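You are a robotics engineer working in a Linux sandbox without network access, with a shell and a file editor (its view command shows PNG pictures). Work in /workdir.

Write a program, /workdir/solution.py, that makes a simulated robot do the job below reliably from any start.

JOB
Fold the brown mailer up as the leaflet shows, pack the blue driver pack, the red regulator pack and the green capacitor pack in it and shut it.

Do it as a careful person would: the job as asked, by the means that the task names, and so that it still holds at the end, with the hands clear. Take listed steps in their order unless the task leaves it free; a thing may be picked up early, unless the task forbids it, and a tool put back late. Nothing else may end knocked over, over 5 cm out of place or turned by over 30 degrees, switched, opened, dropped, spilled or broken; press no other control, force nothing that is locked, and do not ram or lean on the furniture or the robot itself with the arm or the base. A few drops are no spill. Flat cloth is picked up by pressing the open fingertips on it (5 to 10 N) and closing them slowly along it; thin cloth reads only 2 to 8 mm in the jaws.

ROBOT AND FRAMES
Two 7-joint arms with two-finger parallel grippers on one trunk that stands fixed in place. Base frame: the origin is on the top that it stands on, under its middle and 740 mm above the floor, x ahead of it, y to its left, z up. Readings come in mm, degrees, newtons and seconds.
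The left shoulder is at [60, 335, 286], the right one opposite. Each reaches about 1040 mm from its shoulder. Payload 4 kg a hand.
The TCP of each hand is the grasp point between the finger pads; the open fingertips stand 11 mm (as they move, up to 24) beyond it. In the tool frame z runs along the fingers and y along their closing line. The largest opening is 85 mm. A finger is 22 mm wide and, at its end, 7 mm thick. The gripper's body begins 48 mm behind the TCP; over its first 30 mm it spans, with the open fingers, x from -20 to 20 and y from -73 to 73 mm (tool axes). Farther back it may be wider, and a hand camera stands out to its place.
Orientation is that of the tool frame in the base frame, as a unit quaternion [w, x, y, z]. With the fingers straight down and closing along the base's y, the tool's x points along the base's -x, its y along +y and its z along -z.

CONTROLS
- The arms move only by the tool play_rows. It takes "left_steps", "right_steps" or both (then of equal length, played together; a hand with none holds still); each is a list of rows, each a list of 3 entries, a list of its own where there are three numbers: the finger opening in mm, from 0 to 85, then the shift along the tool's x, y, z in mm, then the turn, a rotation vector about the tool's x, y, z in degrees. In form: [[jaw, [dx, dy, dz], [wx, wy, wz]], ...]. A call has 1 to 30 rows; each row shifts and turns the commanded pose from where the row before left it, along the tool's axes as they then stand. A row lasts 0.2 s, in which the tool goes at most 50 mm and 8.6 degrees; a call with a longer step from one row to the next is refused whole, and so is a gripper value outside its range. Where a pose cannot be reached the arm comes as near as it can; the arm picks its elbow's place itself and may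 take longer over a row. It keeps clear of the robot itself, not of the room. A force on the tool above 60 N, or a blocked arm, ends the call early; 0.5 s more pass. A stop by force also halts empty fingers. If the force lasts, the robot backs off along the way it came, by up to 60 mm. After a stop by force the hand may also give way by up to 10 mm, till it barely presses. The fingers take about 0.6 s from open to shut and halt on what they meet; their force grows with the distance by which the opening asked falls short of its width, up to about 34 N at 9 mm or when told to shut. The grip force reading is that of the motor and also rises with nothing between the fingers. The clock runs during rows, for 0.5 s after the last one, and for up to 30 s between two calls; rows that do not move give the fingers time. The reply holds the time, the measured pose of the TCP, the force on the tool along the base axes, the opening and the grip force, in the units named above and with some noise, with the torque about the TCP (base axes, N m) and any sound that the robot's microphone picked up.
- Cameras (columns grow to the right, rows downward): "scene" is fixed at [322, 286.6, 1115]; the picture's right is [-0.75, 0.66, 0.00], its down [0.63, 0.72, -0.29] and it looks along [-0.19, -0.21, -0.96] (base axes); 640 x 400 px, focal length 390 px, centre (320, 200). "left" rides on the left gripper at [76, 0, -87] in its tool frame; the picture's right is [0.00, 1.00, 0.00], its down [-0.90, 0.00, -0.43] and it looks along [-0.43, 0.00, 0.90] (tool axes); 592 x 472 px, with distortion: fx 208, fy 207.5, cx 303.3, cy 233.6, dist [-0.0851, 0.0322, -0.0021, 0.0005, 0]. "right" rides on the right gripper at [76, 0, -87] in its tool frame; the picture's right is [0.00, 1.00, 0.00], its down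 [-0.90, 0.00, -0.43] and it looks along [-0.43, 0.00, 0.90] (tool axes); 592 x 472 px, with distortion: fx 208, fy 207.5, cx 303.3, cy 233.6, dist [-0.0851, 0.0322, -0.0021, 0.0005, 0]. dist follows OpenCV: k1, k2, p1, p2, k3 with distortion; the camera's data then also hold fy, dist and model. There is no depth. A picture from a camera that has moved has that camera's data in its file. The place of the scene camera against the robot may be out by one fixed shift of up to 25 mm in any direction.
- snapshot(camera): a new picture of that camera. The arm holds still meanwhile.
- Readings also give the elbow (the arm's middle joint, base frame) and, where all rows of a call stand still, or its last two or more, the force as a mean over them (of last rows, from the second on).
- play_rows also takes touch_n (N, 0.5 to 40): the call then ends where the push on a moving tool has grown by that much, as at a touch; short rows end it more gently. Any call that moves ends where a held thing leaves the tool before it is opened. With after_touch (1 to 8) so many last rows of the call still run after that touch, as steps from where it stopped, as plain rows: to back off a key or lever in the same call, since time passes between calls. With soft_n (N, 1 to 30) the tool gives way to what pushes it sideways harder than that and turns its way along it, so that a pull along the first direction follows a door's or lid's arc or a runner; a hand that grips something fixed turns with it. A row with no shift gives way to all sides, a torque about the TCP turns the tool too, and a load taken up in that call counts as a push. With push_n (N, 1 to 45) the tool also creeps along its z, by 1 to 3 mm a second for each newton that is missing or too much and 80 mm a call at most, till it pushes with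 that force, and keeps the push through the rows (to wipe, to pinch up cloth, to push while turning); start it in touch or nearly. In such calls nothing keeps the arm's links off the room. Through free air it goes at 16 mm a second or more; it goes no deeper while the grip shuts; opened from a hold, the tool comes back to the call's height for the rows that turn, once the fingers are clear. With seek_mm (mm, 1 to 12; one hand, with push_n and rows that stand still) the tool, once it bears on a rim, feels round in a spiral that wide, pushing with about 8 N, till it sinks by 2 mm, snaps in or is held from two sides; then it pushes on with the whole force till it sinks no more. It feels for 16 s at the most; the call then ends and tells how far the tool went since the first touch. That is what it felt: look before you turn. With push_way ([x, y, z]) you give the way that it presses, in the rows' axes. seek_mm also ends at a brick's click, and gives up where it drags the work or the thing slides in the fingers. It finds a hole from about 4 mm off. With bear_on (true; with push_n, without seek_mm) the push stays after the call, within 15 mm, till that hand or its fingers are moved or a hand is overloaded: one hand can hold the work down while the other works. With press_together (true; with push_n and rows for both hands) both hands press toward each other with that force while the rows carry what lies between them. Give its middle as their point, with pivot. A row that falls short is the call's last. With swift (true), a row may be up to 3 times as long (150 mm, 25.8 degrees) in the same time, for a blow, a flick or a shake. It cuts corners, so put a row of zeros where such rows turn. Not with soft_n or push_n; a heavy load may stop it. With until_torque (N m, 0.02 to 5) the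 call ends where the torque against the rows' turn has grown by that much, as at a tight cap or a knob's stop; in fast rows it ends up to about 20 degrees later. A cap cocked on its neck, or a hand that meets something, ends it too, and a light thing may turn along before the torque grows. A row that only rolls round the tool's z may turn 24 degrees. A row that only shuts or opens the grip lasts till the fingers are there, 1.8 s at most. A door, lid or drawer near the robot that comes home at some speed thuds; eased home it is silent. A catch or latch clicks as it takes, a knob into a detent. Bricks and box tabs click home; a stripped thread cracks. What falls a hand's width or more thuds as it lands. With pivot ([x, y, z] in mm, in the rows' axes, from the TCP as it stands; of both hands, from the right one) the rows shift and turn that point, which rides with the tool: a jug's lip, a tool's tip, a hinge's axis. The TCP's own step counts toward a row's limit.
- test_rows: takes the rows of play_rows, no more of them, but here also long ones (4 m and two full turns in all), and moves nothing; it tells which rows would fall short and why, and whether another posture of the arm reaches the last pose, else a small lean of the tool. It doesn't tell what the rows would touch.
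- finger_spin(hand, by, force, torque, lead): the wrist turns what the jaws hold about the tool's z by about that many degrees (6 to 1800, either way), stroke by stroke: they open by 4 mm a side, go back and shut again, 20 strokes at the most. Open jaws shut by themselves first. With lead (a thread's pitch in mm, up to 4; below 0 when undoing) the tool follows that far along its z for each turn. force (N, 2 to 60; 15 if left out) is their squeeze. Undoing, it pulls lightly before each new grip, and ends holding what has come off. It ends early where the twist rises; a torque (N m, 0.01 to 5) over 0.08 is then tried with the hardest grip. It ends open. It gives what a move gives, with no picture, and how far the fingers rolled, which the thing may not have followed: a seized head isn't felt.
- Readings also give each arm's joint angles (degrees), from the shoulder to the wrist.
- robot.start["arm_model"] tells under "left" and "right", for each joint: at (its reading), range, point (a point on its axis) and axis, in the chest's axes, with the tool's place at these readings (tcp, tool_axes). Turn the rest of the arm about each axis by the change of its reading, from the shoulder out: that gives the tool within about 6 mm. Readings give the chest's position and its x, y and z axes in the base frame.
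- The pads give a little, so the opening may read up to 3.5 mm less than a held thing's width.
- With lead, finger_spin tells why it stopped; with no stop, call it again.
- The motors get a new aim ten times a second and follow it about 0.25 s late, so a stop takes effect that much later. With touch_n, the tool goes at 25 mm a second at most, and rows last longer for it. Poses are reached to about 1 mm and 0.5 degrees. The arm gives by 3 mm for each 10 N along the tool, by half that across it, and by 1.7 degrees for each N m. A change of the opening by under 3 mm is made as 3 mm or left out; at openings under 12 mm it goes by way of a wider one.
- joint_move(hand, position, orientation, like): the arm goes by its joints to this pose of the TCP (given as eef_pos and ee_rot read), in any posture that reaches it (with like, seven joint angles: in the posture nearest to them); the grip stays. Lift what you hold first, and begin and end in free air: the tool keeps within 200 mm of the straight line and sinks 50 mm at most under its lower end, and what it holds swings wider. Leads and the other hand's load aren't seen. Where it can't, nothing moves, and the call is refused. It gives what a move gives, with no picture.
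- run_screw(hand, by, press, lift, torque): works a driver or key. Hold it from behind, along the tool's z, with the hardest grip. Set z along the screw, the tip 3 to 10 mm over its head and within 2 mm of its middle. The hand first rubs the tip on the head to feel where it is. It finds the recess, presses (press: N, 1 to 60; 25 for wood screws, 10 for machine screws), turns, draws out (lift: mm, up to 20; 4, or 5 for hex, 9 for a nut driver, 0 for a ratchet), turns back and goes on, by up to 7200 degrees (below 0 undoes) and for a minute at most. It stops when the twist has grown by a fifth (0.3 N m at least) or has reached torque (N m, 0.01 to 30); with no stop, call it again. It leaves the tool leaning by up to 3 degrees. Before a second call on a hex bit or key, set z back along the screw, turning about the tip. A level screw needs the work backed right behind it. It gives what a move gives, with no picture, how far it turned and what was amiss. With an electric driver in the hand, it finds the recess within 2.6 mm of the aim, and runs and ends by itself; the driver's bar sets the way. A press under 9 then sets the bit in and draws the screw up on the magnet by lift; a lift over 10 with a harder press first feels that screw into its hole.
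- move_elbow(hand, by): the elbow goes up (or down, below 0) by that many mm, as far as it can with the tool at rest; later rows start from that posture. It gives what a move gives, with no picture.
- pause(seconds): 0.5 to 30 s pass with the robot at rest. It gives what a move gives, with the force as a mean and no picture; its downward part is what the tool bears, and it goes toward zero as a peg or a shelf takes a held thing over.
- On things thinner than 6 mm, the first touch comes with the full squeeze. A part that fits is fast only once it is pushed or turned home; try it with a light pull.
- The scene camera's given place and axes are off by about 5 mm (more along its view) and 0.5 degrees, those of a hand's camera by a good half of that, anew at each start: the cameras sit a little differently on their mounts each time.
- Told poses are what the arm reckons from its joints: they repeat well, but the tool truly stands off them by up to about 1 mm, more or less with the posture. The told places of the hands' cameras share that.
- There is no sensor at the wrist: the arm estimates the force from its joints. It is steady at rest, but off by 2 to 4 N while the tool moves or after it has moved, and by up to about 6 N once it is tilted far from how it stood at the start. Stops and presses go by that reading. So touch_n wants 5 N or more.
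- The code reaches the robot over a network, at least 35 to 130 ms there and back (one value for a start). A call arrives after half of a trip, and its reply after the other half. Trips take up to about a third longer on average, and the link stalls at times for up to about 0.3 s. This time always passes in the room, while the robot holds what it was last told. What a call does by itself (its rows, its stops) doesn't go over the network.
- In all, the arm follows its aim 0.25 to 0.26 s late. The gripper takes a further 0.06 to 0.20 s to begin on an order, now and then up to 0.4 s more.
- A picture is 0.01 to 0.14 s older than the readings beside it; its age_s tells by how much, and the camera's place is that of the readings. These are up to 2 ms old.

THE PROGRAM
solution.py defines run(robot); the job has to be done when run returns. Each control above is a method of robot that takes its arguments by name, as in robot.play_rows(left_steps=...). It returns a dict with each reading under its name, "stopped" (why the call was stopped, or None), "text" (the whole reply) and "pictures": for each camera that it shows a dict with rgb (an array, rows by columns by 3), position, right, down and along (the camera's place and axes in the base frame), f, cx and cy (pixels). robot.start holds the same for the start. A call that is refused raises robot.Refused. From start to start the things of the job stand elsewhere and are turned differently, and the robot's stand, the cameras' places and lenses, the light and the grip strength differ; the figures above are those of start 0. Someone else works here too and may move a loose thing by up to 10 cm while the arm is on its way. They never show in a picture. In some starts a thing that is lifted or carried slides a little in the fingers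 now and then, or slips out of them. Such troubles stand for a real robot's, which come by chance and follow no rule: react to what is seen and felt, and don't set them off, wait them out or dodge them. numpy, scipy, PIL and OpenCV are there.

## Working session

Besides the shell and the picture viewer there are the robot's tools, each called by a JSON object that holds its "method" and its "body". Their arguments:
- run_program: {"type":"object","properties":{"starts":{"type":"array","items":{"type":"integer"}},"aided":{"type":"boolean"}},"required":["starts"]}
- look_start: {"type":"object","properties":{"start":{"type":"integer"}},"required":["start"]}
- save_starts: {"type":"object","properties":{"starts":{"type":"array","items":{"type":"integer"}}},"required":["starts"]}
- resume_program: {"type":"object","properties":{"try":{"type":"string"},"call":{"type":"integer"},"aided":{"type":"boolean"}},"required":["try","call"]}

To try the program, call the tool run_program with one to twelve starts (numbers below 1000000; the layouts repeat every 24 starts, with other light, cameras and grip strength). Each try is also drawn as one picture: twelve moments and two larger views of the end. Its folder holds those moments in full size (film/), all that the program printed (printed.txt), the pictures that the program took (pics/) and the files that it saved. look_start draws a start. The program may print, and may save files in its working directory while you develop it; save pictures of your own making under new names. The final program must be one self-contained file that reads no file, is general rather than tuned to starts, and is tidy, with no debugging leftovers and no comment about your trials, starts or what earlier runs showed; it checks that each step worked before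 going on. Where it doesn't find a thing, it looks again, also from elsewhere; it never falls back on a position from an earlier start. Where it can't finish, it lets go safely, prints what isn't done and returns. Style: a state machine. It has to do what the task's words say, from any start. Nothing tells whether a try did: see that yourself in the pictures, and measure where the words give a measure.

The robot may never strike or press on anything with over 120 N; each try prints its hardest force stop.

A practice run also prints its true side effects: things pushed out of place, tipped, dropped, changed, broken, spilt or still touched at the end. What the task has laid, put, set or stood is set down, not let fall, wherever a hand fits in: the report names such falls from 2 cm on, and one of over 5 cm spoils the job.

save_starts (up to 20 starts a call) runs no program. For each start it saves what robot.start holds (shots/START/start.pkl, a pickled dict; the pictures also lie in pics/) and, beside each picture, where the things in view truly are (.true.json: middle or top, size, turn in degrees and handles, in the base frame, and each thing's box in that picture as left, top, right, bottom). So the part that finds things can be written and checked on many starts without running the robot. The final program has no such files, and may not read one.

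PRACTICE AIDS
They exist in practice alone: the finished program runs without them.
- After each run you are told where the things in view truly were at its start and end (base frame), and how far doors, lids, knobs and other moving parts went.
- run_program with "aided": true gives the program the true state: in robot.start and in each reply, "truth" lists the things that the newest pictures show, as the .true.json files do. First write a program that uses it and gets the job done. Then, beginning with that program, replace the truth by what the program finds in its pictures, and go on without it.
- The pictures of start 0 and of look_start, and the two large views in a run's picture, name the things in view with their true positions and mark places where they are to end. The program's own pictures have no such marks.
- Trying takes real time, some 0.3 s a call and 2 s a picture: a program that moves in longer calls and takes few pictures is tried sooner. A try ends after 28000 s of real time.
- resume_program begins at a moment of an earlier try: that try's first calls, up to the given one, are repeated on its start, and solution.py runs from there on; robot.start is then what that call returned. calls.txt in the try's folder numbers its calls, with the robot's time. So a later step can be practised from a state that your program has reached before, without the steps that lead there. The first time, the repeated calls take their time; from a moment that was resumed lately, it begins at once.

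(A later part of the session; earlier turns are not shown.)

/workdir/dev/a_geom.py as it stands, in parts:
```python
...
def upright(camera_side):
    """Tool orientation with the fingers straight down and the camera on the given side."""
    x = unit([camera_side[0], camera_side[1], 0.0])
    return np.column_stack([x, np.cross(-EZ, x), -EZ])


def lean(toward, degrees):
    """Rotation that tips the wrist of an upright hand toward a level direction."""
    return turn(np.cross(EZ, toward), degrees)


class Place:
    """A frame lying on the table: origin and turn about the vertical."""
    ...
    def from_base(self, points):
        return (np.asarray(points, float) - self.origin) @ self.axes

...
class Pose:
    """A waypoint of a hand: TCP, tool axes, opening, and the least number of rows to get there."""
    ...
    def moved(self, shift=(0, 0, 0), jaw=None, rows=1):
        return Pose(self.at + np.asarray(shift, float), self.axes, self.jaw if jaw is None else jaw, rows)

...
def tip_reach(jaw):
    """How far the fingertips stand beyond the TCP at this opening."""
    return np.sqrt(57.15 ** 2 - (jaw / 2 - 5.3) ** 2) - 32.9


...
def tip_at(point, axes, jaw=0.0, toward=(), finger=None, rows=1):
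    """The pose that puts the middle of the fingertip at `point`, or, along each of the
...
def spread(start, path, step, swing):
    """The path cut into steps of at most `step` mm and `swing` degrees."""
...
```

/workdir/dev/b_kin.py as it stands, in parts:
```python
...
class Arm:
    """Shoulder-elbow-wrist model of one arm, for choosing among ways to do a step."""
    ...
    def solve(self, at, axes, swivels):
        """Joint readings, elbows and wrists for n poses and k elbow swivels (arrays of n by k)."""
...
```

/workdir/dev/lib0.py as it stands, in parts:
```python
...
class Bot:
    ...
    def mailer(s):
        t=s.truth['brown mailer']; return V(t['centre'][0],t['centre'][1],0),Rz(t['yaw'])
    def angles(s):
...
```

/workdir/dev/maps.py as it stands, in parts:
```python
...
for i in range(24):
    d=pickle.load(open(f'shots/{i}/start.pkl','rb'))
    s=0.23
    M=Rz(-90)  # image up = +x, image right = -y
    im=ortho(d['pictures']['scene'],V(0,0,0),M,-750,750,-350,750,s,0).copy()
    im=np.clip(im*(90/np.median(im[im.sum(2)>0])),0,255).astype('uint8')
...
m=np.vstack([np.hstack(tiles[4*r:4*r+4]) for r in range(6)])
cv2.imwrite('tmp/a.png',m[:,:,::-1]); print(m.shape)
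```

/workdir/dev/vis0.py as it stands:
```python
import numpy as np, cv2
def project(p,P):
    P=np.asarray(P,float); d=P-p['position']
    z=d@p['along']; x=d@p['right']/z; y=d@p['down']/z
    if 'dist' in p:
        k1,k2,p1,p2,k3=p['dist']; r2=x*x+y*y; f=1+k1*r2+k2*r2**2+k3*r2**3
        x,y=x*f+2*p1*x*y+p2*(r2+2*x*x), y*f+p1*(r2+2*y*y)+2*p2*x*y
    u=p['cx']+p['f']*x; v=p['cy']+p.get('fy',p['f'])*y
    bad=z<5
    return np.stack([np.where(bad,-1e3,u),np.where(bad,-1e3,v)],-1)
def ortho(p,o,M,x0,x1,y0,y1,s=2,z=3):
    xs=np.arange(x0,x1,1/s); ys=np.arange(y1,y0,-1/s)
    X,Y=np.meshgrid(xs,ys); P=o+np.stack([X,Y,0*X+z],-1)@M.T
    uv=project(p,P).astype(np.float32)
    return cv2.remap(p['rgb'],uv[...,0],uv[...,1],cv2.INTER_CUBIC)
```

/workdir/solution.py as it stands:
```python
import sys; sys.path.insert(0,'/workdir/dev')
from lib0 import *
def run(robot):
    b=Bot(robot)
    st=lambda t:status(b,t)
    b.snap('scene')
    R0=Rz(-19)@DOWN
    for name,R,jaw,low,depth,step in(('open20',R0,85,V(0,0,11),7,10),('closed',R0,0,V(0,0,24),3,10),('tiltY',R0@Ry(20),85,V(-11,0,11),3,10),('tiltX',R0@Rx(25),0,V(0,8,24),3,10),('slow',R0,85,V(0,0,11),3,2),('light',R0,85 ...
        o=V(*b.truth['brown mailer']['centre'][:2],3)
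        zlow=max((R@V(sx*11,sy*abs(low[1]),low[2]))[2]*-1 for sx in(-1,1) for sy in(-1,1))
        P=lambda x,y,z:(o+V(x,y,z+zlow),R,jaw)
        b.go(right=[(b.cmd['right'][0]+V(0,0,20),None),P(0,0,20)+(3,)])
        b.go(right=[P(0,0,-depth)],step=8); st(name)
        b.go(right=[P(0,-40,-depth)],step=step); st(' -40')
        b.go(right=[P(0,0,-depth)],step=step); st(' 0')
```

View /workdir/tmp/m0.png

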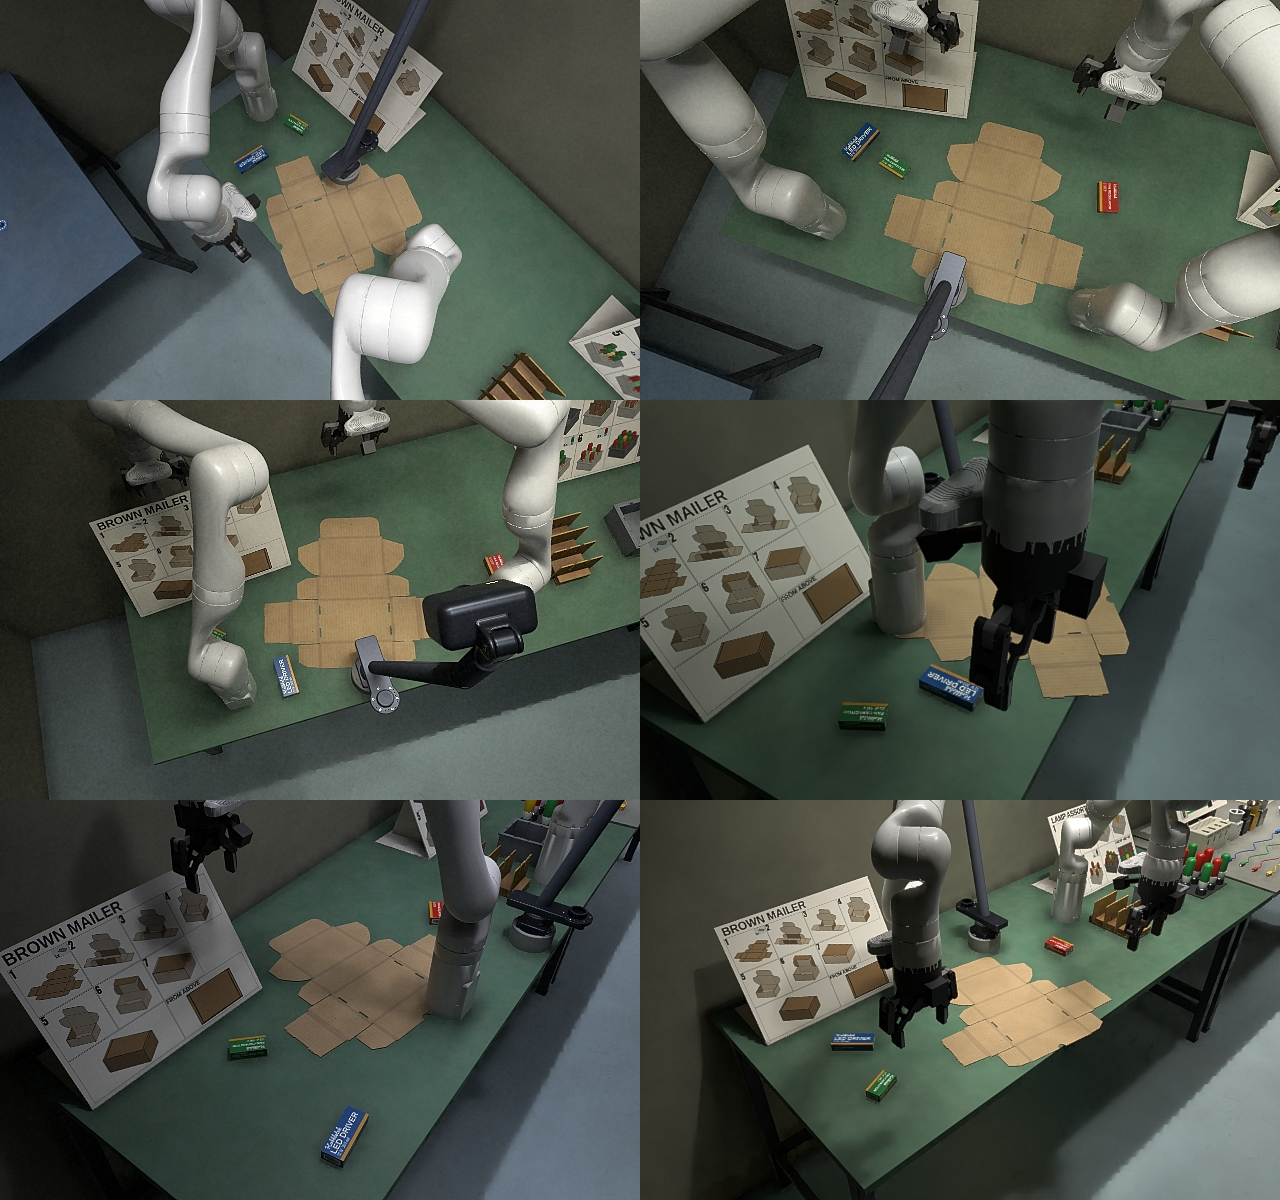

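```bash
cd /workdir; cat > dev/maps2.py <<'E'
import sys,json,glob; sys.path.insert(0,'dev')
from vis0 import *; from lib0 import *
tiles=[]
OUT=[(95,-126),(150,-123),(150,-61),(237,-54),(237,54),(150,61),(150,123),(87,128),(146,180),(146,215),(87,236),(83,303)]
OUT=np.array(OUT+[(-x,y) for x,y in OUT[::-1]],float)
for i in range(24):
    d=pickle.load(open(f'shots/{i}/start.pkl','rb'))
    T={}
    for f in glob.glob(f'shots/{i}/pics/*.true.json'):
        for t in json.load(open(f))['things']: T[t['name']]=t
    s=0.24
    M=Rz(-90)
    im=ortho(d['pictures']['scene'],V(0,0,0),M,-750,750,-250,650,s,0).copy()
    im=np.clip(im*(90/np.median(im[im.sum(2)>0])),0,255).astype('uint8')
    px=lambda x,y:(int((750-y)*s),int((650-x)*s))
    for x in (300,400): cv2.line(im,px(x,750),px(x,-750),(255,255,0) if x==400 else (255,0,255),1)
    for c,r in(((0,0),45),((60,330),48),((60,-330),48)): cv2.circle(im,px(*c),int(r*s),(255,0,0),1)
    line=str(i)
    for n,col in(('brown mailer',(255,255,255)),('blue driver pack',(80,160,255)),('red regulator pack',(255,60,60)),('green capacitor pack',(0,255,0))):
        if n not in T: line+=' %s missing'%n[:4]; continue
        t=T[n]; line+=' %s(%d,%d,%d)'%(n[:2],t['centre'][0],t['centre'][1],t['yaw'])
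        P=OUT if n[1]=='r' and n[0]=='b' else np.array([(-1,-1),(1,-1),(1,1),(-1,1)])*np.array(t['size'][:2])/2
        P=P@Rz(t['yaw'])[:2,:2].T+t['centre'][:2]
        cv2.polylines(im,[np.array([px(*p) for p in P])],True,col,1)
    print(line)
    cv2.putText(im,str(i),(5,18),0,0.6,(255,255,255),2)
    tiles.append(im)
m=np.vstack([np.hstack(tiles[4*r:4*r+4]) for r in range(6)])
cv2.imwrite('tmp/a.png',m[:,:,::-1]); print(m.shape)
E
python3 dev/maps2.py
```

```text
0 br(181,98,71) bl(194,-206,-6) re(234,477,129) gr(15,-207,-74)
1 br(133,-49,-87) bl(270,323,-20) re(333,-305,-164) gr(239,219,-104)
2 br(151,-6,-104) bl(55,206,1) re(179,-416,180) gr(214,363,48)
3 br(280,-150,123) bl(231,-439,179) red  missing gr(145,-556,-153)
4 br(197,367,-100) bl(46,730,-81) re(228,41,120) gr(306,679,46)
5 br(340,-168,80) bl(115,-560,48) re(173,149,-174) gr(278,-595,-70)
6 br(214,-44,60) bl(262,-316,-36) re(159,314,70) gr(211,-464,47)
7 br(212,-130,59) bl(230,-384,-45) re(166,235,-24) gr(183,-492,-156)
8 br(237,100,80) bl(40,-153,-53) re(184,428,153) gr(287,-204,-93)
9 br(163,-75,55) bl(269,-309,-85) re(214,319,-162) gr(188,-354,-173)
10 br(180,61,97) bl(188,-295,-60) re(260,390,-81) gr(70,-165,145)
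11 br(339,-232,74) bl(101,-596,-9) re(211,110,-47) gr(168,-468,17)
12 br(240,62,73) bl(211,-263,-22) re(204,362,-163) gr(71,-169,85)
13 br(209,103,82) bl(291,-188,175) re(199,391,-12) gr(117,-184,-64)
14 br(224,-24,94) bl(238,-349,-61) re(60,197,-151) gr(27,-234,12)
15 br(326,-115,73) bl(369,-366,-146) re(290,200,14) gr(230,-424,29)
16 br(265,9,84) bl(219,-319,160) red  missing gr(7,-230,42)
17 br(248,-1,77) bl(242,-440,-122) re(369,340,-89) gr(194,-334,-9)
18 br(230,90,103) bl(236,-225,-169) re(191,392,-125) gr(379,-121,168)
19 br(199,78,63) bl(333,-301,-167) re(243,395,67) gr(238,-211,79)
20 br(271,-34,83) bl(185,-341,27) re(256,312,97) gr(50,-224,136)
21 br(169,-119,70) bl(325,-407,-167) re(165,248,165) gr(208,-432,-167)
22 br(196,-93,76) bl(212,-385,-114) re(70,150,-1) gree missing
23 br(212,46,124) bl(277,-274,52) re(197,326,137) gr(163,-273,62)
(1296, 1440, 3)
```

View /workdir/tmp/a.png

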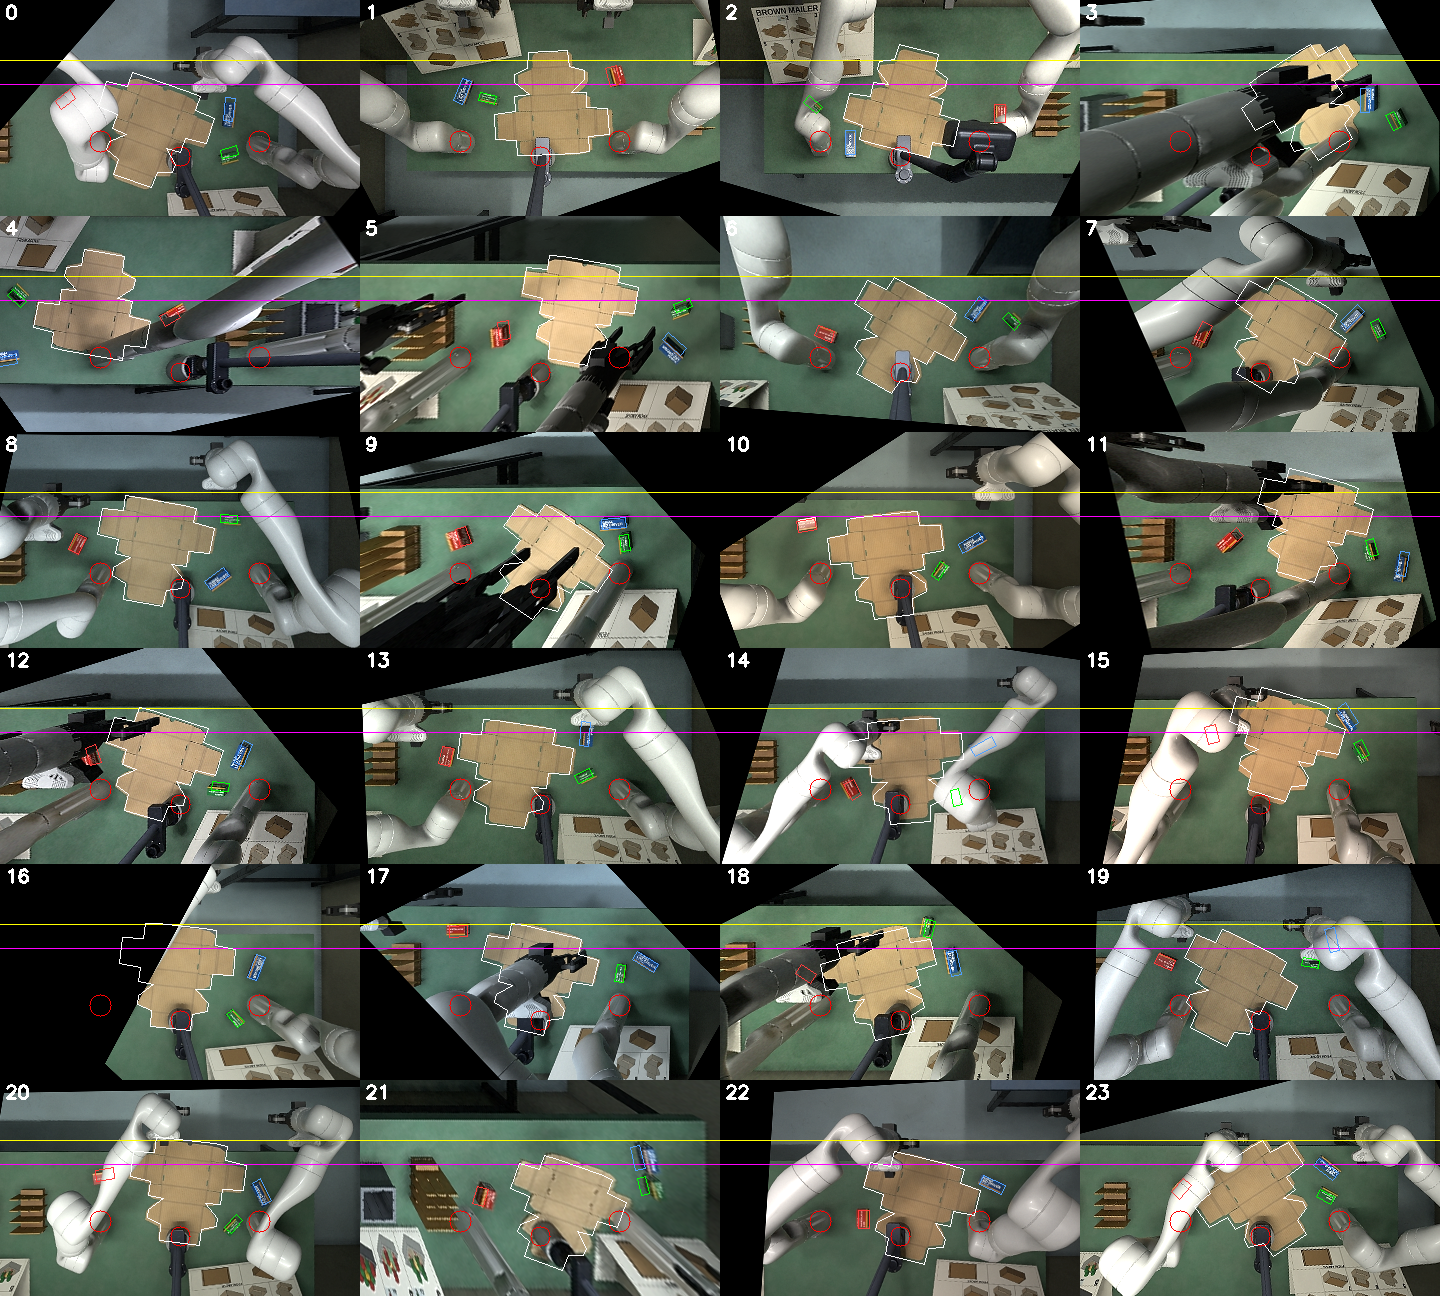

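```bash
cd /workdir
cat > dev/c_model.py <<'E'


# ---------------------------------------------------------------- the mailer
# Its frame: origin under the middle of the bottom, x along the length, y toward the lid.

CARD = 3.0
HALF_LENGTH, HALF_WIDTH, WALL = 98.0, 59.0, 67.0
EAR_CREASE, WING_CREASE = 95.0, 87.0
WALL_TOP, INNER_WALL, SIDE_END = 7.0, 65.0, 237.0
LID, FLAP = 115.0, 62.0


def mirrored(half):
    return half + [(-x, y) for x, y in reversed(half)]


def mailer_panels():
    """name: (parent, point on the crease, way from the crease into the panel, flat outline)"""
    panels = {
        "bottom": (None, (0, 0), (0, 1), mirrored([(98, -59), (98, 59)])),
        "front": ("bottom", (0, -59), (0, -1),
                  mirrored([(4, -116.5), (9, -121), (10, -126), (95, -126), (95, -59)])),
        "back": ("bottom", (0, 59), (0, 1), mirrored([(95, 59), (95, 126)])),
        "lid": ("back", (0, 126), (0, 1), mirrored([(87, 126), (87, 241)])),
        "flap": ("lid", (0, 241), (0, 1), mirrored([(83, 241), (83, 280), (80, 292), (72, 300), (60, 303)])),
    }
    for s in (1, -1):
        for name, parent, crease, outline in (
                ("front ear", "front", 95, [(95, -61), (150, -61), (150, -111), (128, -123), (95, -123)]),
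                ("back ear", "back", 95, [(95, 61), (150, 61), (150, 111), (128, 123), (95, 123)]),
                ("outer", "bottom", 98, [(98, -59), (165, -59), (165, 59), (98, 59)]),
                ("top", ("outer", s), 165, [(165, -57), (172, -57), (172, 57), (165, 57)]),
                ("inner", ("top", s), 172, [(172, -56), (237, -54), (237, 54), (172, 56)]),
                ("wing", "lid", 87, [(87, 130), (115, 143), (137, 162), (146, 180), (146, 215),
                                     (135, 228), (87, 238)])):
            panels[name, s] = (parent, (s * crease, 0), (s, 0), [(s * x, y) for x, y in outline])
    return panels


PANELS = mailer_panels()


def panel_frames(angles):
    """For each panel the turn and shift that take it from the flat blank to where it stands."""
    frames = {"bottom": (np.eye(3), np.zeros(3))}
    for name, (parent, point, way, _) in PANELS.items():
        if parent is not None:
            fold = cv2.Rodrigues(np.radians(angles.get(name, 0.0)) * vec(way[1], -way[0], 0))[0]
            pivot = vec(*point, CARD / 2)
            axes, shift = frames[parent]
            frames[name] = (axes @ fold, axes @ (pivot - fold @ pivot) + shift)
    return frames


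def on_panel(angles, name, x, y, z=CARD / 2):
    axes, shift = panel_frames(angles)[name]
    return axes @ vec(x, y, z) + shift
E
cat > dev/d_bot.py <<'E'


# ---------------------------------------------------------------- moving the hands

class Trouble(Exception):
    """A step went otherwise than planned."""


class Hands:
    """Both arms: keeps the readings and the pose that each hand was last sent to."""

    def __init__(self, robot):
        self.robot = robot
        self.reading = dict(robot.start)
        self.aim = {hand: self.pose(hand) for hand in HANDS}

    def pose(self, hand):
        w, x, y, z = self.reading[hand + "_ee_rot"]
        return Pose(self.reading[hand + "_eef_pos"], Rotation.from_quat([x, y, z, w]).as_matrix(),
                    np.clip(self.width(hand), 0, 85))

    def width(self, hand):
        return self.reading[hand + "_grip_width"]

    def force(self, hand):
        return np.array(self.reading[hand + "_wrist_force"], float)

    def note(self, reply):
        self.reading.update(reply)
        return reply

    def wait(self, seconds):
        self.note(self.robot.pause(seconds=seconds))

    def look(self, camera):
        return self.note(self.robot.snapshot(camera=camera))["pictures"][camera]

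    def resync(self, hand):
        self.aim[hand] = self.pose(hand).moved(jaw=self.aim[hand].jaw)

    def rows(self, hand, poses):
        rows, last = [], self.aim[hand]
        for pose in poses:
            spin = Rotation.from_matrix(last.axes.T @ pose.axes).as_rotvec()
            rows.append([pose.jaw, (last.axes.T @ (pose.at - last.at)).tolist(), np.degrees(spin).tolist()])
            last = pose
        return rows

    def play(self, paths, step=45.0, swing=8.0, **options):
        """Moves the hands along their paths together; returns why that was stopped, or None."""
        poses = {hand: spread(self.aim[hand], path, step, swing) for hand, path in paths.items()}
        count = max(len(p) for p in poses.values())
        poses = {hand: p + p[-1:] * (count - len(p)) for hand, p in poses.items()}
        for first in range(0, count, 30):
            part = {hand: p[first:first + 30] for hand, p in poses.items()}
            steps = {hand + "_steps": self.rows(hand, p) for hand, p in part.items()}
            stopped = self.note(self.robot.play_rows(**steps, **options))["stopped"]
            for hand, p in part.items():
                self.aim[hand] = p[-1]
                if stopped:
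                    self.resync(hand)
            if stopped:
                return stopped
        return None

    def joint_move(self, hand, pose, like=None):
        x, y, z, w = Rotation.from_matrix(pose.axes).as_quat().tolist()
        options = {} if like is None else {"like": [float(a) for a in like]}
        self.note(self.robot.joint_move(hand=hand, position=pose.at.tolist(), orientation=[w, x, y, z], **options))
        self.resync(hand)
E
cat > dev/clear.py <<'E'
# offline clearance checks (dev only)
import numpy as np, cv2
def hand_boxes(jaw, tip_reach):
    r=tip_reach(jaw); j=jaw/2
    B=[('finger',(-11,11),(j,j+7.5),(r-37.5,r)),('finger',(-11,11),(-j-7.5,-j),(r-37.5,r))]
    wide=65+13*jaw/85; hw=65-35*jaw/85
    for h0 in np.arange(37.5-r,92,6):
        w=min(wide,j+14+(wide-j-14)*(h0+3-(37.5-r))/max(8,hw-(37.5-r)))
        x=13.5 if h0<25 else 19.5
        lo=0 if h0>=45 else max(0,j*(1-(h0-(37.5-r))/60))
        B+=[('link',(-x,x),(lo,w),(-h0-6,-h0)),('link',(-x,x),(-w,-lo),(-h0-6,-h0))]
    B+=[('body',(-37,37),(-40,40),(-150,-92)),('wrist',(-44,44),(-44,44),(-340,-150)),('box',(-56,-37),(-21,21),(-125,-80)),
        ('camera',(37,103),(-25,25),(-125,-85)),('module',(37,92),(-45,45),(-192,-125))]
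    return B
def sdf(B,P):
    lo=np.array([[b[1][0],b[2][0],b[3][0]] for b in B]); hi=np.array([[b[1][1],b[2][1],b[3][1]] for b in B])
    q=np.maximum(lo[None]-P[:,None],P[:,None]-hi[None])
    return np.linalg.norm(np.maximum(q,0),axis=2)+np.minimum(q.max(2),0)
_pts={}
def panel_points(S):
    if not _pts:
        for n,(_,_,_,o) in S.PANELS.items():
            o=np.array(o,np.float32); lo,hi=o.min(0),o.max(0)
            g=[(x,y) for x in np.arange(lo[0],hi[0],5) for y in np.arange(lo[1],hi[1],5) if cv2.pointPolygonTest(o,(float(x),float(y)),False)>0]
            for a,b in zip(o,np.roll(o,-1,0)):
                g+=list(np.linspace(a,b,int(np.linalg.norm(a-b)/3)+2))
            _pts[n]=np.c_[np.array(g),np.full(len(g),1.5)]
    return _pts
def corners(B):
    return np.array([(x,y,z) for b in B for x in b[1] for y in b[2] for z in b[3]]),[b[0] for b in B for _ in range(8)]
def check(S,pose,angles,limit=6,skip=('finger',)):
    B=[b for b in hand_boxes(pose.jaw,S.tip_reach)]
    F=S.panel_frames(angles); out=[]
    for n,P in panel_points(S).items():
        Q=(P@F[n][0].T+F[n][1]-pose.at)@pose.axes
        Q=Q[(np.abs(Q[:,1])<110)&(Q[:,2]<50)&(np.abs(Q[:,0])<130)]
        if not len(Q): continue
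        d=sdf(B,Q).min(0)-1.5
        best={}
        for b,v in zip(B,d): best[b[0]]=min(best.get(b[0],99),v)
        out+=['%s/%s %.0f'%(k,n if isinstance(n,str) else n[0]+'%+d'%n[1],v) for k,v in best.items() if v<limit]
    C,names=corners(B); z=(C@pose.axes.T+pose.at)[:,2]
    for k in set(names):
        v=min(zz for zz,nn in zip(z,names) if nn==k)
        if v<limit and k not in skip: out.append('%s/TABLE %.0f'%(k,v))
    return out
def hands_gap(S,a,b):
    A=hand_boxes(a.jaw,S.tip_reach); B=hand_boxes(b.jaw,S.tip_reach)
    P=np.array([(x,y,z) for q in A for x in np.linspace(*q[1],4) for y in np.linspace(*q[2],4) for z in np.linspace(*q[3],int((q[3][1]-q[3][0])/15)+2)])
    return sdf(B,(P@a.axes.T+a.at-b.at)@b.axes).min()
E
cat > dev/build.py <<'E'
import glob,sys,types
def source(): return ''.join(open(f).read() for f in sorted(glob.glob('/workdir/dev/[a-z]_*.py')))
def load():
    m=types.ModuleType('S'); open('/tmp/S_built.py','w').write(source()); exec(compile(source(),'/tmp/S_built.py','exec'),m.__dict__); return m
if __name__=='__main__': open('/workdir/solution.py','w').write(source())
E
cat > dev/x.py <<'E'
# experiment helpers (dev only)
import sys; sys.path.insert(0,'/workdir/dev')
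import build; S=build.load(); globals().update({k:v for k,v in S.__dict__.items() if not k.startswith('__')})
np.set_printoptions(precision=0,suppress=True,linewidth=200)
LOG=None
def log(*a):
    global LOG
    if LOG is None: LOG=open('log.txt','w')
    print(*a,file=LOG); LOG.flush()
TN={'front wall':'front','back wall':'back','lid':'lid','tuck flap':'flap'}
for w,s in(('left',-1),('right',1)):
    for a,b in(('front ear','front ear'),('back ear','back ear'),('outer wall','outer'),('wall top','top'),('inner wall','inner'),('lid wing','wing')): TN[w+' '+a]=(b,s)
def short(k): return {'front':'F','back':'B','lid':'L','flap':'T'}[k] if isinstance(k,str) else ''.join(w[0] for w in k[0].split())+'+-'[k[1]<0]
class XH(Hands):
    def __init__(s,robot):
        s.truth={}; s.fresh=set(); super().__init__(robot); s.note(robot.start); s.frame=Place(0,0,0)
    def note(s,rep):
        s.fresh=set()
        for t in rep.get('truth',[]) or []:
            if isinstance(t,dict): s.truth[t['name']]=t; s.fresh.add(t['name'])
        txt=rep.get('text','')
        for l in txt.split('\n'):
            if any(w in l for w in('sound','heard','short','click')): log('   >>',l[:200])
        if rep.get('stopped'): log('   stopped:',rep['stopped'][:150])
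        return super().note(rep)
    def box(s):
        t=s.truth['brown mailer']; return Place(t['centre'][0],t['centre'][1],t['yaw'])
    def angles(s,fresh=False):
        return {v:s.truth['brown mailer '+k]['now'] for k,v in TN.items() if 'brown mailer '+k in (s.fresh if fresh else s.truth)}
    def st(s,tag):
        m=s.truth['brown mailer']; f=s.frame
        hs=' '.join('%s%s F%s g%.0f e%.0f'%(h[0].upper(),f.from_base(s.pose(h).at),s.force(h)@f.axes,s.width(h),np.linalg.norm(s.pose(h).at-s.aim[h].at)) for h in HANDS)
        import re; hs=re.sub(r'\s+',' ',hs.replace('.','')).replace('[ ','[')
        log('%5.1f %-7s'%(s.reading['t'],tag),hs,'|%s%d,%d,%d y%d t%d|'%('' if 'brown mailer' in s.fresh else '?',*m['centre'],m['yaw'],m['tilt']),' '.join('%s%d'%(short(k),v) for k,v in s.angles(True).items() if abs(v)>0.6))
    def joints(s): log('    joints',*[np.array(s.reading[h+'_joint angles']) for h in HANDS])
E
python3 - <<'E'
import sys; sys.path.insert(0,'dev')
from x import *
import pickle
d=pickle.load(open('shots/17/start.pkl','rb'))
for h in HANDS: print(d[h+'_eef_pos'],d[h+'_ee_rot'],d[h+'_joint angles'])
print(on_panel({'front':90,('front ear',1):90},('front ear',1),150,-111), on_panel({('outer',1):90,('top',1):90,('inner',1):90},('inner',1),237,0))
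E
```

```text
[537.0, 87.3, 307.5] [0.001, 0.0, 1.0, 0.001] [13.4, 34.3, -26.9, 62.4, 14.9, 86.4, 143.0]
[374.5, -266.1, 327.1] [-0.001, 0.0, 1.0, 0.0] [120.0, -31.0, 74.8, 102.3, 29.8, 87.1, 130.7]
[95. -4. 54.] [91.  0.  4.]
```

```bash
cd /workdir; python3 - <<'E'
import sys; sys.path.insert(0,'dev')
from x import *
import pickle
d=pickle.load(open('shots/17/start.pkl','rb'))
print(d['arm_model']['left']['range'],d['arm_model']['right']['range'])
for i in range(0,24,2):
    d=pickle.load(open(f'shots/{i}/start.pkl','rb')); print(i,*[(np.array(d[h+'_eef_pos']),np.array(d[h+'_joint angles'])) for h in HANDS], np.array(d['chest position']), Arm('left',d).shoulder)
E
cat runs/009_start15/calls.txt | head -20 | cut -c1-200
```

```text
[[-175.0, 175.0], [-126.0, 126.0], [-175.0, 175.0], [2.0, 145.0], [-175.0, 175.0], [-117.0, 117.0], [-175.0, 175.0]] [[-175.0, 175.0], [-126.0, 126.0], [-175.0, 175.0], [2.0, 145.0], [-175.0, 175.0], [-117.0, 117.0], [-175.0, 175.0]]
0 (array([521., 522., 300.]), array([   3.,   30.,   45.,   74.,  -21.,   84., -140.])) (array([376.,  17., 257.]), array([ 46.,  24.,  -3.,  85.,   1.,  71., 131.])) [ -0.  -0. 286.] [ 60. 330. 286.]
2 (array([509., 365., 264.]), array([  35.,   31.,   64.,   89.,  -28.,   78., -148.])) (array([452., -77., 331.]), array([ 23.,  23., -16.,  75.,   6.,  84., 142.])) [ -0.   0. 286.] [ 60. 330. 286.]
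4 (array([441., 587., 294.]), array([ -18.,   22.,   25.,   83.,   -9.,   77., -137.])) (array([ 499., -335.,  244.]), array([  39.,   30.,   62.,   94.,  -27.,   73., -152.])) [ -0.   0. 286.] [ 60. 330. 286.]
6 (array([543., -14., 331.]), array([ 33.,  42.,  -6.,  40.,   4.,  98., 143.])) (array([ 416., -400.,  298.]), array([  51.,   24.,   88.,  101.,  -24.,   79., -139.])) [ -0.  -0. 286.] [ 60. 330. 286.]
8 (array([428., 336., 328.]), array([120., -41.,  76.,  95.,  40.,  95., 136.])) (array([537., -88., 242.]), array([ 14.,  35., -22.,  72.,  13.,  75., 143.])) [ -0.  -0. 286.] [ 60. 330. 286.]
10 (array([450., 305., 324.]), array([-46.,  29., -79.,  89.,  29.,  85., 147.])) (array([ 435., -148.,  303.]), array([ -2.,  20., -39.,  88.,  12.,  77., 142.])) [ -0.  -0. 286.] [ 60. 330. 286.]
12 (array([414., 201., 315.]), array([-15.,  14., -44.,  93.,  10.,  77., 150.])) (array([ 442., -126.,  286.]), array([  4.,  22., -35.,  87.,  13.,  75., 140.])) [ -0.  -0. 286.] [ 60. 330. 286.]
14 (array([377., -14., 335.]), array([ 52.,  22.,   7.,  75.,  -2.,  84., 135.])) (array([ 500., -467.,  243.]), array([  16.,   30.,   52.,   90.,  -24.,   73., -140.])) [  0.   0. 286.] [ 60. 330. 286.]
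16 (array([543.,  21., 299.]), array([ 26.,  39., -15.,  53.,  10.,  89., 142.])) (array([ 431., -412.,  332.]), array([  39.,   16.,   68.,   93.,  -14.,   81., -150.])) [ -0.   0. 286.] [ 60. 330. 286.]
18 (array([509., 416., 314.]), array([  11.,   22.,   33.,   81.,  -12.,   81., -158.])) (array([452., -84., 287.]), array([ 14.,  25., -28.,  82.,  12.,  76., 138.])) [ -0.  -0. 286.] [ 60. 330. 286.]
20 (array([542.,  29., 340.]), array([ 23.,  39., -22.,  47.,  14.,  96., 141.])) (array([ 518., -365.,  308.]), array([  32.,   28.,   60.,   82.,  -24.,   84., -153.])) [  0.   0. 286.] [ 60. 330. 286.]
22 (array([371., -57., 271.]), array([ 51.,  27.,   0.,  77.,  -0.,  75., 129.])) (array([ 470., -588.,  243.]), array([ -17.,   28.,   24.,   84.,  -12.,   71., -138.])) [ -0.   0. 286.] [ 60. 330. 286.]
1 4.2 s play_rows
2 5.7 s play_rows
3 7.1 s play_rows
4 7.8 s play_rows
5 8.6 s play_rows
6 9.3 s play_rows
7 10.1 s play_rows
8 10.8 s play_rows
9 11.5 s play_rows
10 12.3 s play_rows
11 13.0 s play_rows
12 13.8 s play_rows
13 14.5 s play_rows
14 14.6 s snapshot
15 14.6 s snapshot
16 14.7 s snapshot
17 15.4 s play_rows
18 16.2 s play_rows
19 16.9 s play_rows
20 17.0 s snapshot
```

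```bash
cd /workdir; cat >> dev/b_kin.py <<'E'

    def posture(self, path):
        """The joint angles to begin a path with, and the least slack (degrees) that they leave along it."""
        poses = path[:1] + spread(path[0], [p.moved() for p in path[1:]], 80.0, 20.0)
        swivels = np.arange(-60.0, 61.0, 15.0)
        joints, _, _ = self.solve(np.array([p.at for p in poses]), np.array([p.axes for p in poses]), swivels)
        joints = np.degrees(np.unwrap(np.radians(joints), axis=0))
        slack = np.minimum(joints - self.low, self.high - joints)
        slack[..., 3] = np.minimum(2 * (self.high[3] - joints[..., 3]), joints[..., 3] - 15)
        slack = slack.min((0, 2))
        best = np.argmax(np.minimum(slack, 25) - 0.1 * np.abs(swivels))
        return joints[0, best], slack[best]
E
cat > dev/f_ops.py <<'E'


# ---------------------------------------------------------------- hand paths, in the mailer's frame

def corner_at(point, axes, corner, jaw=0.0, rows=1):
    """The pose that puts a point of the fingertips (x and y in the tool's frame) at `point`."""
    return Pose(np.asarray(point, float) - axes @ vec(*corner, tip_reach(jaw)), axes, jaw, rows)


class Crease:
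    """A crease lying on the table, with the fingertip poses for raising the panel beyond it."""

    def __init__(self, point, out):
        self.point, self.out = vec(*point, 0), vec(*out, 0)

    def tip(self, far, high, tilt, rows=1):
        """Shut fingers leaning outward, their leading edge so far out from the crease and so high."""
        axes = lean(self.out, tilt) @ upright(self.out)
        return corner_at(self.point + far * self.out + high * EZ, axes, (-FINGER_HALF_WIDTH, 0), rows=rows)

    def behind(self, radius, angle, tilt, rows=1):
        """The leading edge on the outer face of the panel when that stands at `angle`."""
        return self.tip(radius * cos(angle) + CARD / 2 * sin(angle),
                        CARD / 2 + radius * sin(angle) - CARD / 2 * cos(angle), tilt, rows)

    def catch_edge(self, length, floor=-0.5):
        """Comes down beside the panel's free edge and presses against it."""
        return [self.tip(length + 10, 40, 0), self.tip(length + 10, 8, 0),
                self.tip(length + 10, floor, 0, 2), self.tip(length - 4, floor, 0, 3)]

    def lift_edge(self, length, height, tilt):
        """Lifts the caught edge by friction, then leans back so that it rides up the fingers."""
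        far = [np.sqrt(length ** 2 - z ** 2) - 4 for z in (height / 2, height)]
        return [self.tip(far[0], height / 2, 0, 2), self.tip(far[1], height, 0, 2),
                self.tip(far[1] - 2, height + 2, tilt)]


def press_path(point, axes, jaw=0.0, depth=6.0):
    """Comes down on the flat card and bears on it."""
    return [tip_at(vec(*point, z), axes, jaw, toward=(-EZ,), rows=rows)
            for z, rows in ((60, 1), (10, 1), (CARD - depth, 3))]
E
cat >> dev/x.py <<'E'
def prep(robot):
    b=XH(robot); b.arms={h:Arm(h,ARM0 if 'arm_model' not in robot.start else robot.start) for h in HANDS}; return b
import pickle; ARM0=pickle.load(open('/workdir/shots/17/start.pkl','rb'))
def enter(b,hand,path,hover=120):
    first=path[0].moved((0,0,hover))
    q,slack=b.arms[hand].posture([first]+path)
    log('    enter',hand,q,'slack %.0f'%slack)
    b.joint_move(hand,first,q); b.play({hand:[first]})
def lift(b,hand,z=260,jaw=None):
    a=b.aim[hand]; b.play({hand:[a.moved((0,0,max(0,z-a.at[2])),jaw=jaw)]})
def park(b,hand):
    lift(b,hand)
    p=Pose(vec(430,400*SIDE[hand],300),upright(EX),b.aim[hand].jaw); q,_=b.arms[hand].posture([p]); b.joint_move(hand,p,q)
E
cat > solution.py <<'E'
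import sys; sys.path.insert(0,'/workdir/dev')
from x import *
def run(robot):
    b=prep(robot); B=b.frame=b.box()
    b.play({h:[b.aim[h].moved(jaw=0)] for h in HANDS})
    park(b,'right'); b.st('park'); b.joints()
    hold=B.poses(press_path((10,30),lean(EY,15)@upright(EX)))
    enter(b,'left',hold); b.play({'left':hold}); b.st('hold'); b.joints()
    c=Crease((-25,-59),(0,-1))
    catch=B.poses(c.catch_edge(67)); up=B.poses(c.lift_edge(67,18,40))
    fold=B.poses([c.behind(52,a,40 if a<100 else 35) for a in(30,45,60,75,90,105,120,130,139)])
    enter(b,'right',catch+up+fold); b.joints()
    b.look('right')
    b.play({'right':catch}); b.st('catch')
    for p in up+fold: b.play({'right':[p]}); b.st('up')
    b.wait(7); b.st('held'); b.joints()
    b.play({'right':fold[::-1][:5]}); b.st('back')
E

```

```text
(no output)
```

{"method": "run_program", "body": {"starts": [17], "aided": true}}

```text
start 17: the program ran to its end; ended at 55 s after 24 calls; force stops 0; side effects: spares box is still touched; picture: runs/013_start17/film.png
truly, at the start (base frame, mm): brown mailer middle [248.0, -1.0, 2.0], turned 77.0 degrees; blue driver pack middle [242.0, -440.0, 11.0], turned -122.0 degrees; brown mailer inside top [244.0, 0.0, 3.0], turned 77.0 degrees; red regulator pack middle [369.0, 340.0, 11.0], turned -89.0 degrees; green capacitor pack middle [194.0, -334.0, 11.0], turned -9.0 degrees; brown mailer right front ear middle [365.0, 96.0, 2.0], turned to -0.0 degrees (shut 90.0, open 0.0); brown mailer left front ear middle [309.0, -140.0, 2.0], turned to -0.0 degrees (shut 90.0, open 0.0); brown mailer left inner wall middle [201.0, -201.0, 2.0], turned to 0.0 degrees (shut 90.0, open 0.0); brown mailer left wall top middle [209.0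, -165.0, 2.0], turned to 0.0 degrees (shut 90.0, open 0.0); brown mailer front wall middle [338.0, -22.0, 2.0], turned to 0.0 degrees (shut 90.0, open 0.0); brown mailer left outer wall middle [218.0, -130.0, 2.0], turned to -0.0 degrees (shut 90.0, open 0.0); brown mailer right wall top middle [287.0, 163.0, 2.0], turned to 0.0 degrees (shut 90.0, open 0.0); brown mailer right outer wall middle [278.0, 127.0, 2.0], turned to -0.0 degrees (shut 90.0, open 0.0); brown mailer right inner wall middle [295.0, 199.0, 2.0], turned to 0.0 degrees (shut 90.0, open 0.0); brown mailer left back ear middle [131.0, -98.0, 2.0], turned to 0.0 degrees (shut 90.0, open 0.0)
truly, at the end (base frame, mm): brown mailer middle [248.0, -1.0, 2.0], turned 77.0 degrees; blue driver pack middle [242.0, -440.0, 11.0], turned -122.0 degrees; brown mailer inside top [244.0, 0.0, 3.0], turned 77.0 degrees; red regulator pack middle [369.0, 340.0, 11.0], turned -89.0 degrees; green capacitor pack middle [194.0, -334.0, 11.0], turned -9.0 degrees; brown mailer back wall middle [157.0, 20.0, 2.0], turned to 0.0 degrees (shut 90.0, open 0.0); brown mailer front wall middle [337.0, -23.0, 2.0], turned to -0.0 degrees (shut 90.0, open 0.0); brown mailer left front ear middle [308.0, -140.0, 2.0], turned to 0.0 degrees (shut 90.0, open 0.0); brown mailer right back ear middle [187.0, 138.0, 2.0], turned to 0.0 degrees (shut 90.0, open 0.0); brown mailer right outer wall middle [278.0, 127.0, 2.0], turned to 0.0 degrees (shut 90.0, open 0.0); brown mailer left back ear middle [131.0, -98.0, 2.0], turned to 0.0 degrees (shut 90.0, open 0.0); brown mailer left outer wall middle [217.0, -130.0, 2.0], turned to 0.1 degrees (shut 90.0, open 0.0); brown mailer lid middle [69.0, 41.0, 2.0], turned to -0.0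 degrees (shut 90.0, open 0.0); brown mailer right front ear middle [364.0, 96.0, 2.0], turned to 0.0 degrees (shut 90.0, open 0.0); brown mailer right wall top middle [287.0, 163.0, 2.0], turned to -0.0 degrees (shut 90.0, open 0.0); brown mailer left wall top middle [208.0, -166.0, 2.0], turned to -0.0 degrees (shut 90.0, open 0.0)
truly, parts that move: brown mailer right front ear turns from 90 (shut) to 0 (open) degrees: -0 at the start, -0 to -0 on the way, 0 at the end; brown mailer left front ear turns from 90 (shut) to 0 (open) degrees: -0 at the start, -0 to -0 on the way, 0 at the end; brown mailer left inner wall turns from 90 (shut) to 0 (open) degrees: 0 at the start, 0 to 0 on the way, 0 at the end; brown mailer left wall top turns from 90 (shut) to 0 (open) degrees: 0 at the start, 0 to 0 on the way, -0 at the end; brown mailer front wall turns from 90 (shut) to 0 (open) degrees: 0 at the start, 0 to 7.4 on the way, -0 at the end; brown mailer left outer wall turns from 90 (shut) to 0 (open) degrees: -0 at the start, -0 to 0.1 on the way, 0.1 at the end; brown mailer right wall top turns from 90 (shut) to 0 (open) degrees: 0 at the start, 0 to 0 on the way, -0 at the end; brown mailer right outer wall turns from 90 (shut) to 0 (open) degrees: -0 at the start, -0 to -0 on the way, 0 at the end
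```

```bash
cd /workdir; cat $(ls -d runs/*|tail -1)/log.txt
```

```text
  9.1 park    L[151 -262 307] F[0 0 0] g0 e0 R[-348 -267 300] F[0 0 -0] g0 e0 |248,-1,2 y77 t0| 
    joints [ 13.  34. -27.  62.  15.  86. 143.] [-10.  10.   1.  96.   0.  73.  11.]
    enter left [ 125.   14.   59.  121.    0.   43. -144.] slack 23
 27.3 hold    L[9 36 26] F[3 0 13] g0 e4 R[-347 -267 301] F[0 1 0] g0 e0 |248,-1,2 y77 t0| 
    joints [  94.   36.   26.  134.  -25.    5. -126.] [-10.  10.   1.  96.   0.  73.  11.]
    enter right [ 40.  23.  -0. 102.  -0.  55. -53.] slack 41
    joints [  94.   36.   26.  134.  -25.    5. -126.] [ 40.  23.   0. 102.   0.  55. -53.]
 34.7 catch   L[9 36 26] F[3 0 13] g0 e4 R[-25 -136 24] F[-1 -5 0] g0 e3 |248,-1,2 y77 t0| 
 35.7 up      L[9 36 26] F[3 0 13] g0 e4 R[-25 -135 33] F[-1 -5 -1] g0 e3 |248,-1,2 y77 t0| F7
 36.7 up      L[9 37 26] F[3 1 15] g0 e4 R[-24 -131 43] F[0 -0 1] g0 e1 |247,-1,2 y77 t0| 
 38.3 up      L[9 37 26] F[3 1 16] g0 e4 R[-24 -142 32] F[-1 1 0] g0 e1 |247,-1,2 y77 t0| 
 39.1 up      L[9 37 26] F[3 1 16] g0 e4 R[-25 -129 38] F[0 1 1] g0 e1 |247,-1,2 y77 t0| 
 40.0 up      L[9 37 26] F[3 1 16] g0 e4 R[-25 -121 49] F[0 2 1] g0 e1 |247,-1,2 y77 t0| 
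 40.8 up      L[9 37 26] F[3 1 16] g0 e4 R[-24 -111 57] F[0 2 1] g0 e1 |247,-1,2 y77 t0| 
 41.6 up      L[9 37 26] F[3 1 16] g0 e4 R[-25 -98 63] F[-0 2 1] g0 e1 |247,-1,2 y77 t0| 
 42.5 up      L[9 37 26] F[3 1 16] g0 e4 R[-24 -85 65] F[0 1 1] g0 e1 |247,-1,2 y77 t0| 
 43.4 up      L[9 37 26] F[3 1 16] g0 e4 R[-25 -70 66] F[-0 1 1] g0 e1 |247,-1,2 y77 t0| 
 44.2 up      L[9 37 26] F[3 1 16] g0 e4 R[-24 -57 61] F[1 1 1] g0 e1 |248,-1,2 y77 t0| 
 45.0 up      L[9 37 26] F[3 1 16] g0 e4 R[-25 -49 56] F[0 1 1] g0 e1 |248,-1,2 y77 t0| 
 45.8 up      L[9 37 26] F[3 1 16] g0 e4 R[-24 -44 51] F[0 1 1] g0 e1 |248,-1,2 y77 t0| 
 53.4 held    L[9 37 26] F[3 1 16] g0 e4 R[-24 -44 51] F[0 1 1] g0 e1 |248,-1,2 y77 t0| 
    joints [  94.   36.   26.  134.  -25.    5. -126.] [ 22.  49. -16. 101. -16.  57. -36.]
 55.0 back    L[9 37 26] F[3 1 15] g0 e4 R[-25 -85 65] F[-0 1 0] g0 e1 |248,-1,2 y77 t0| 
```

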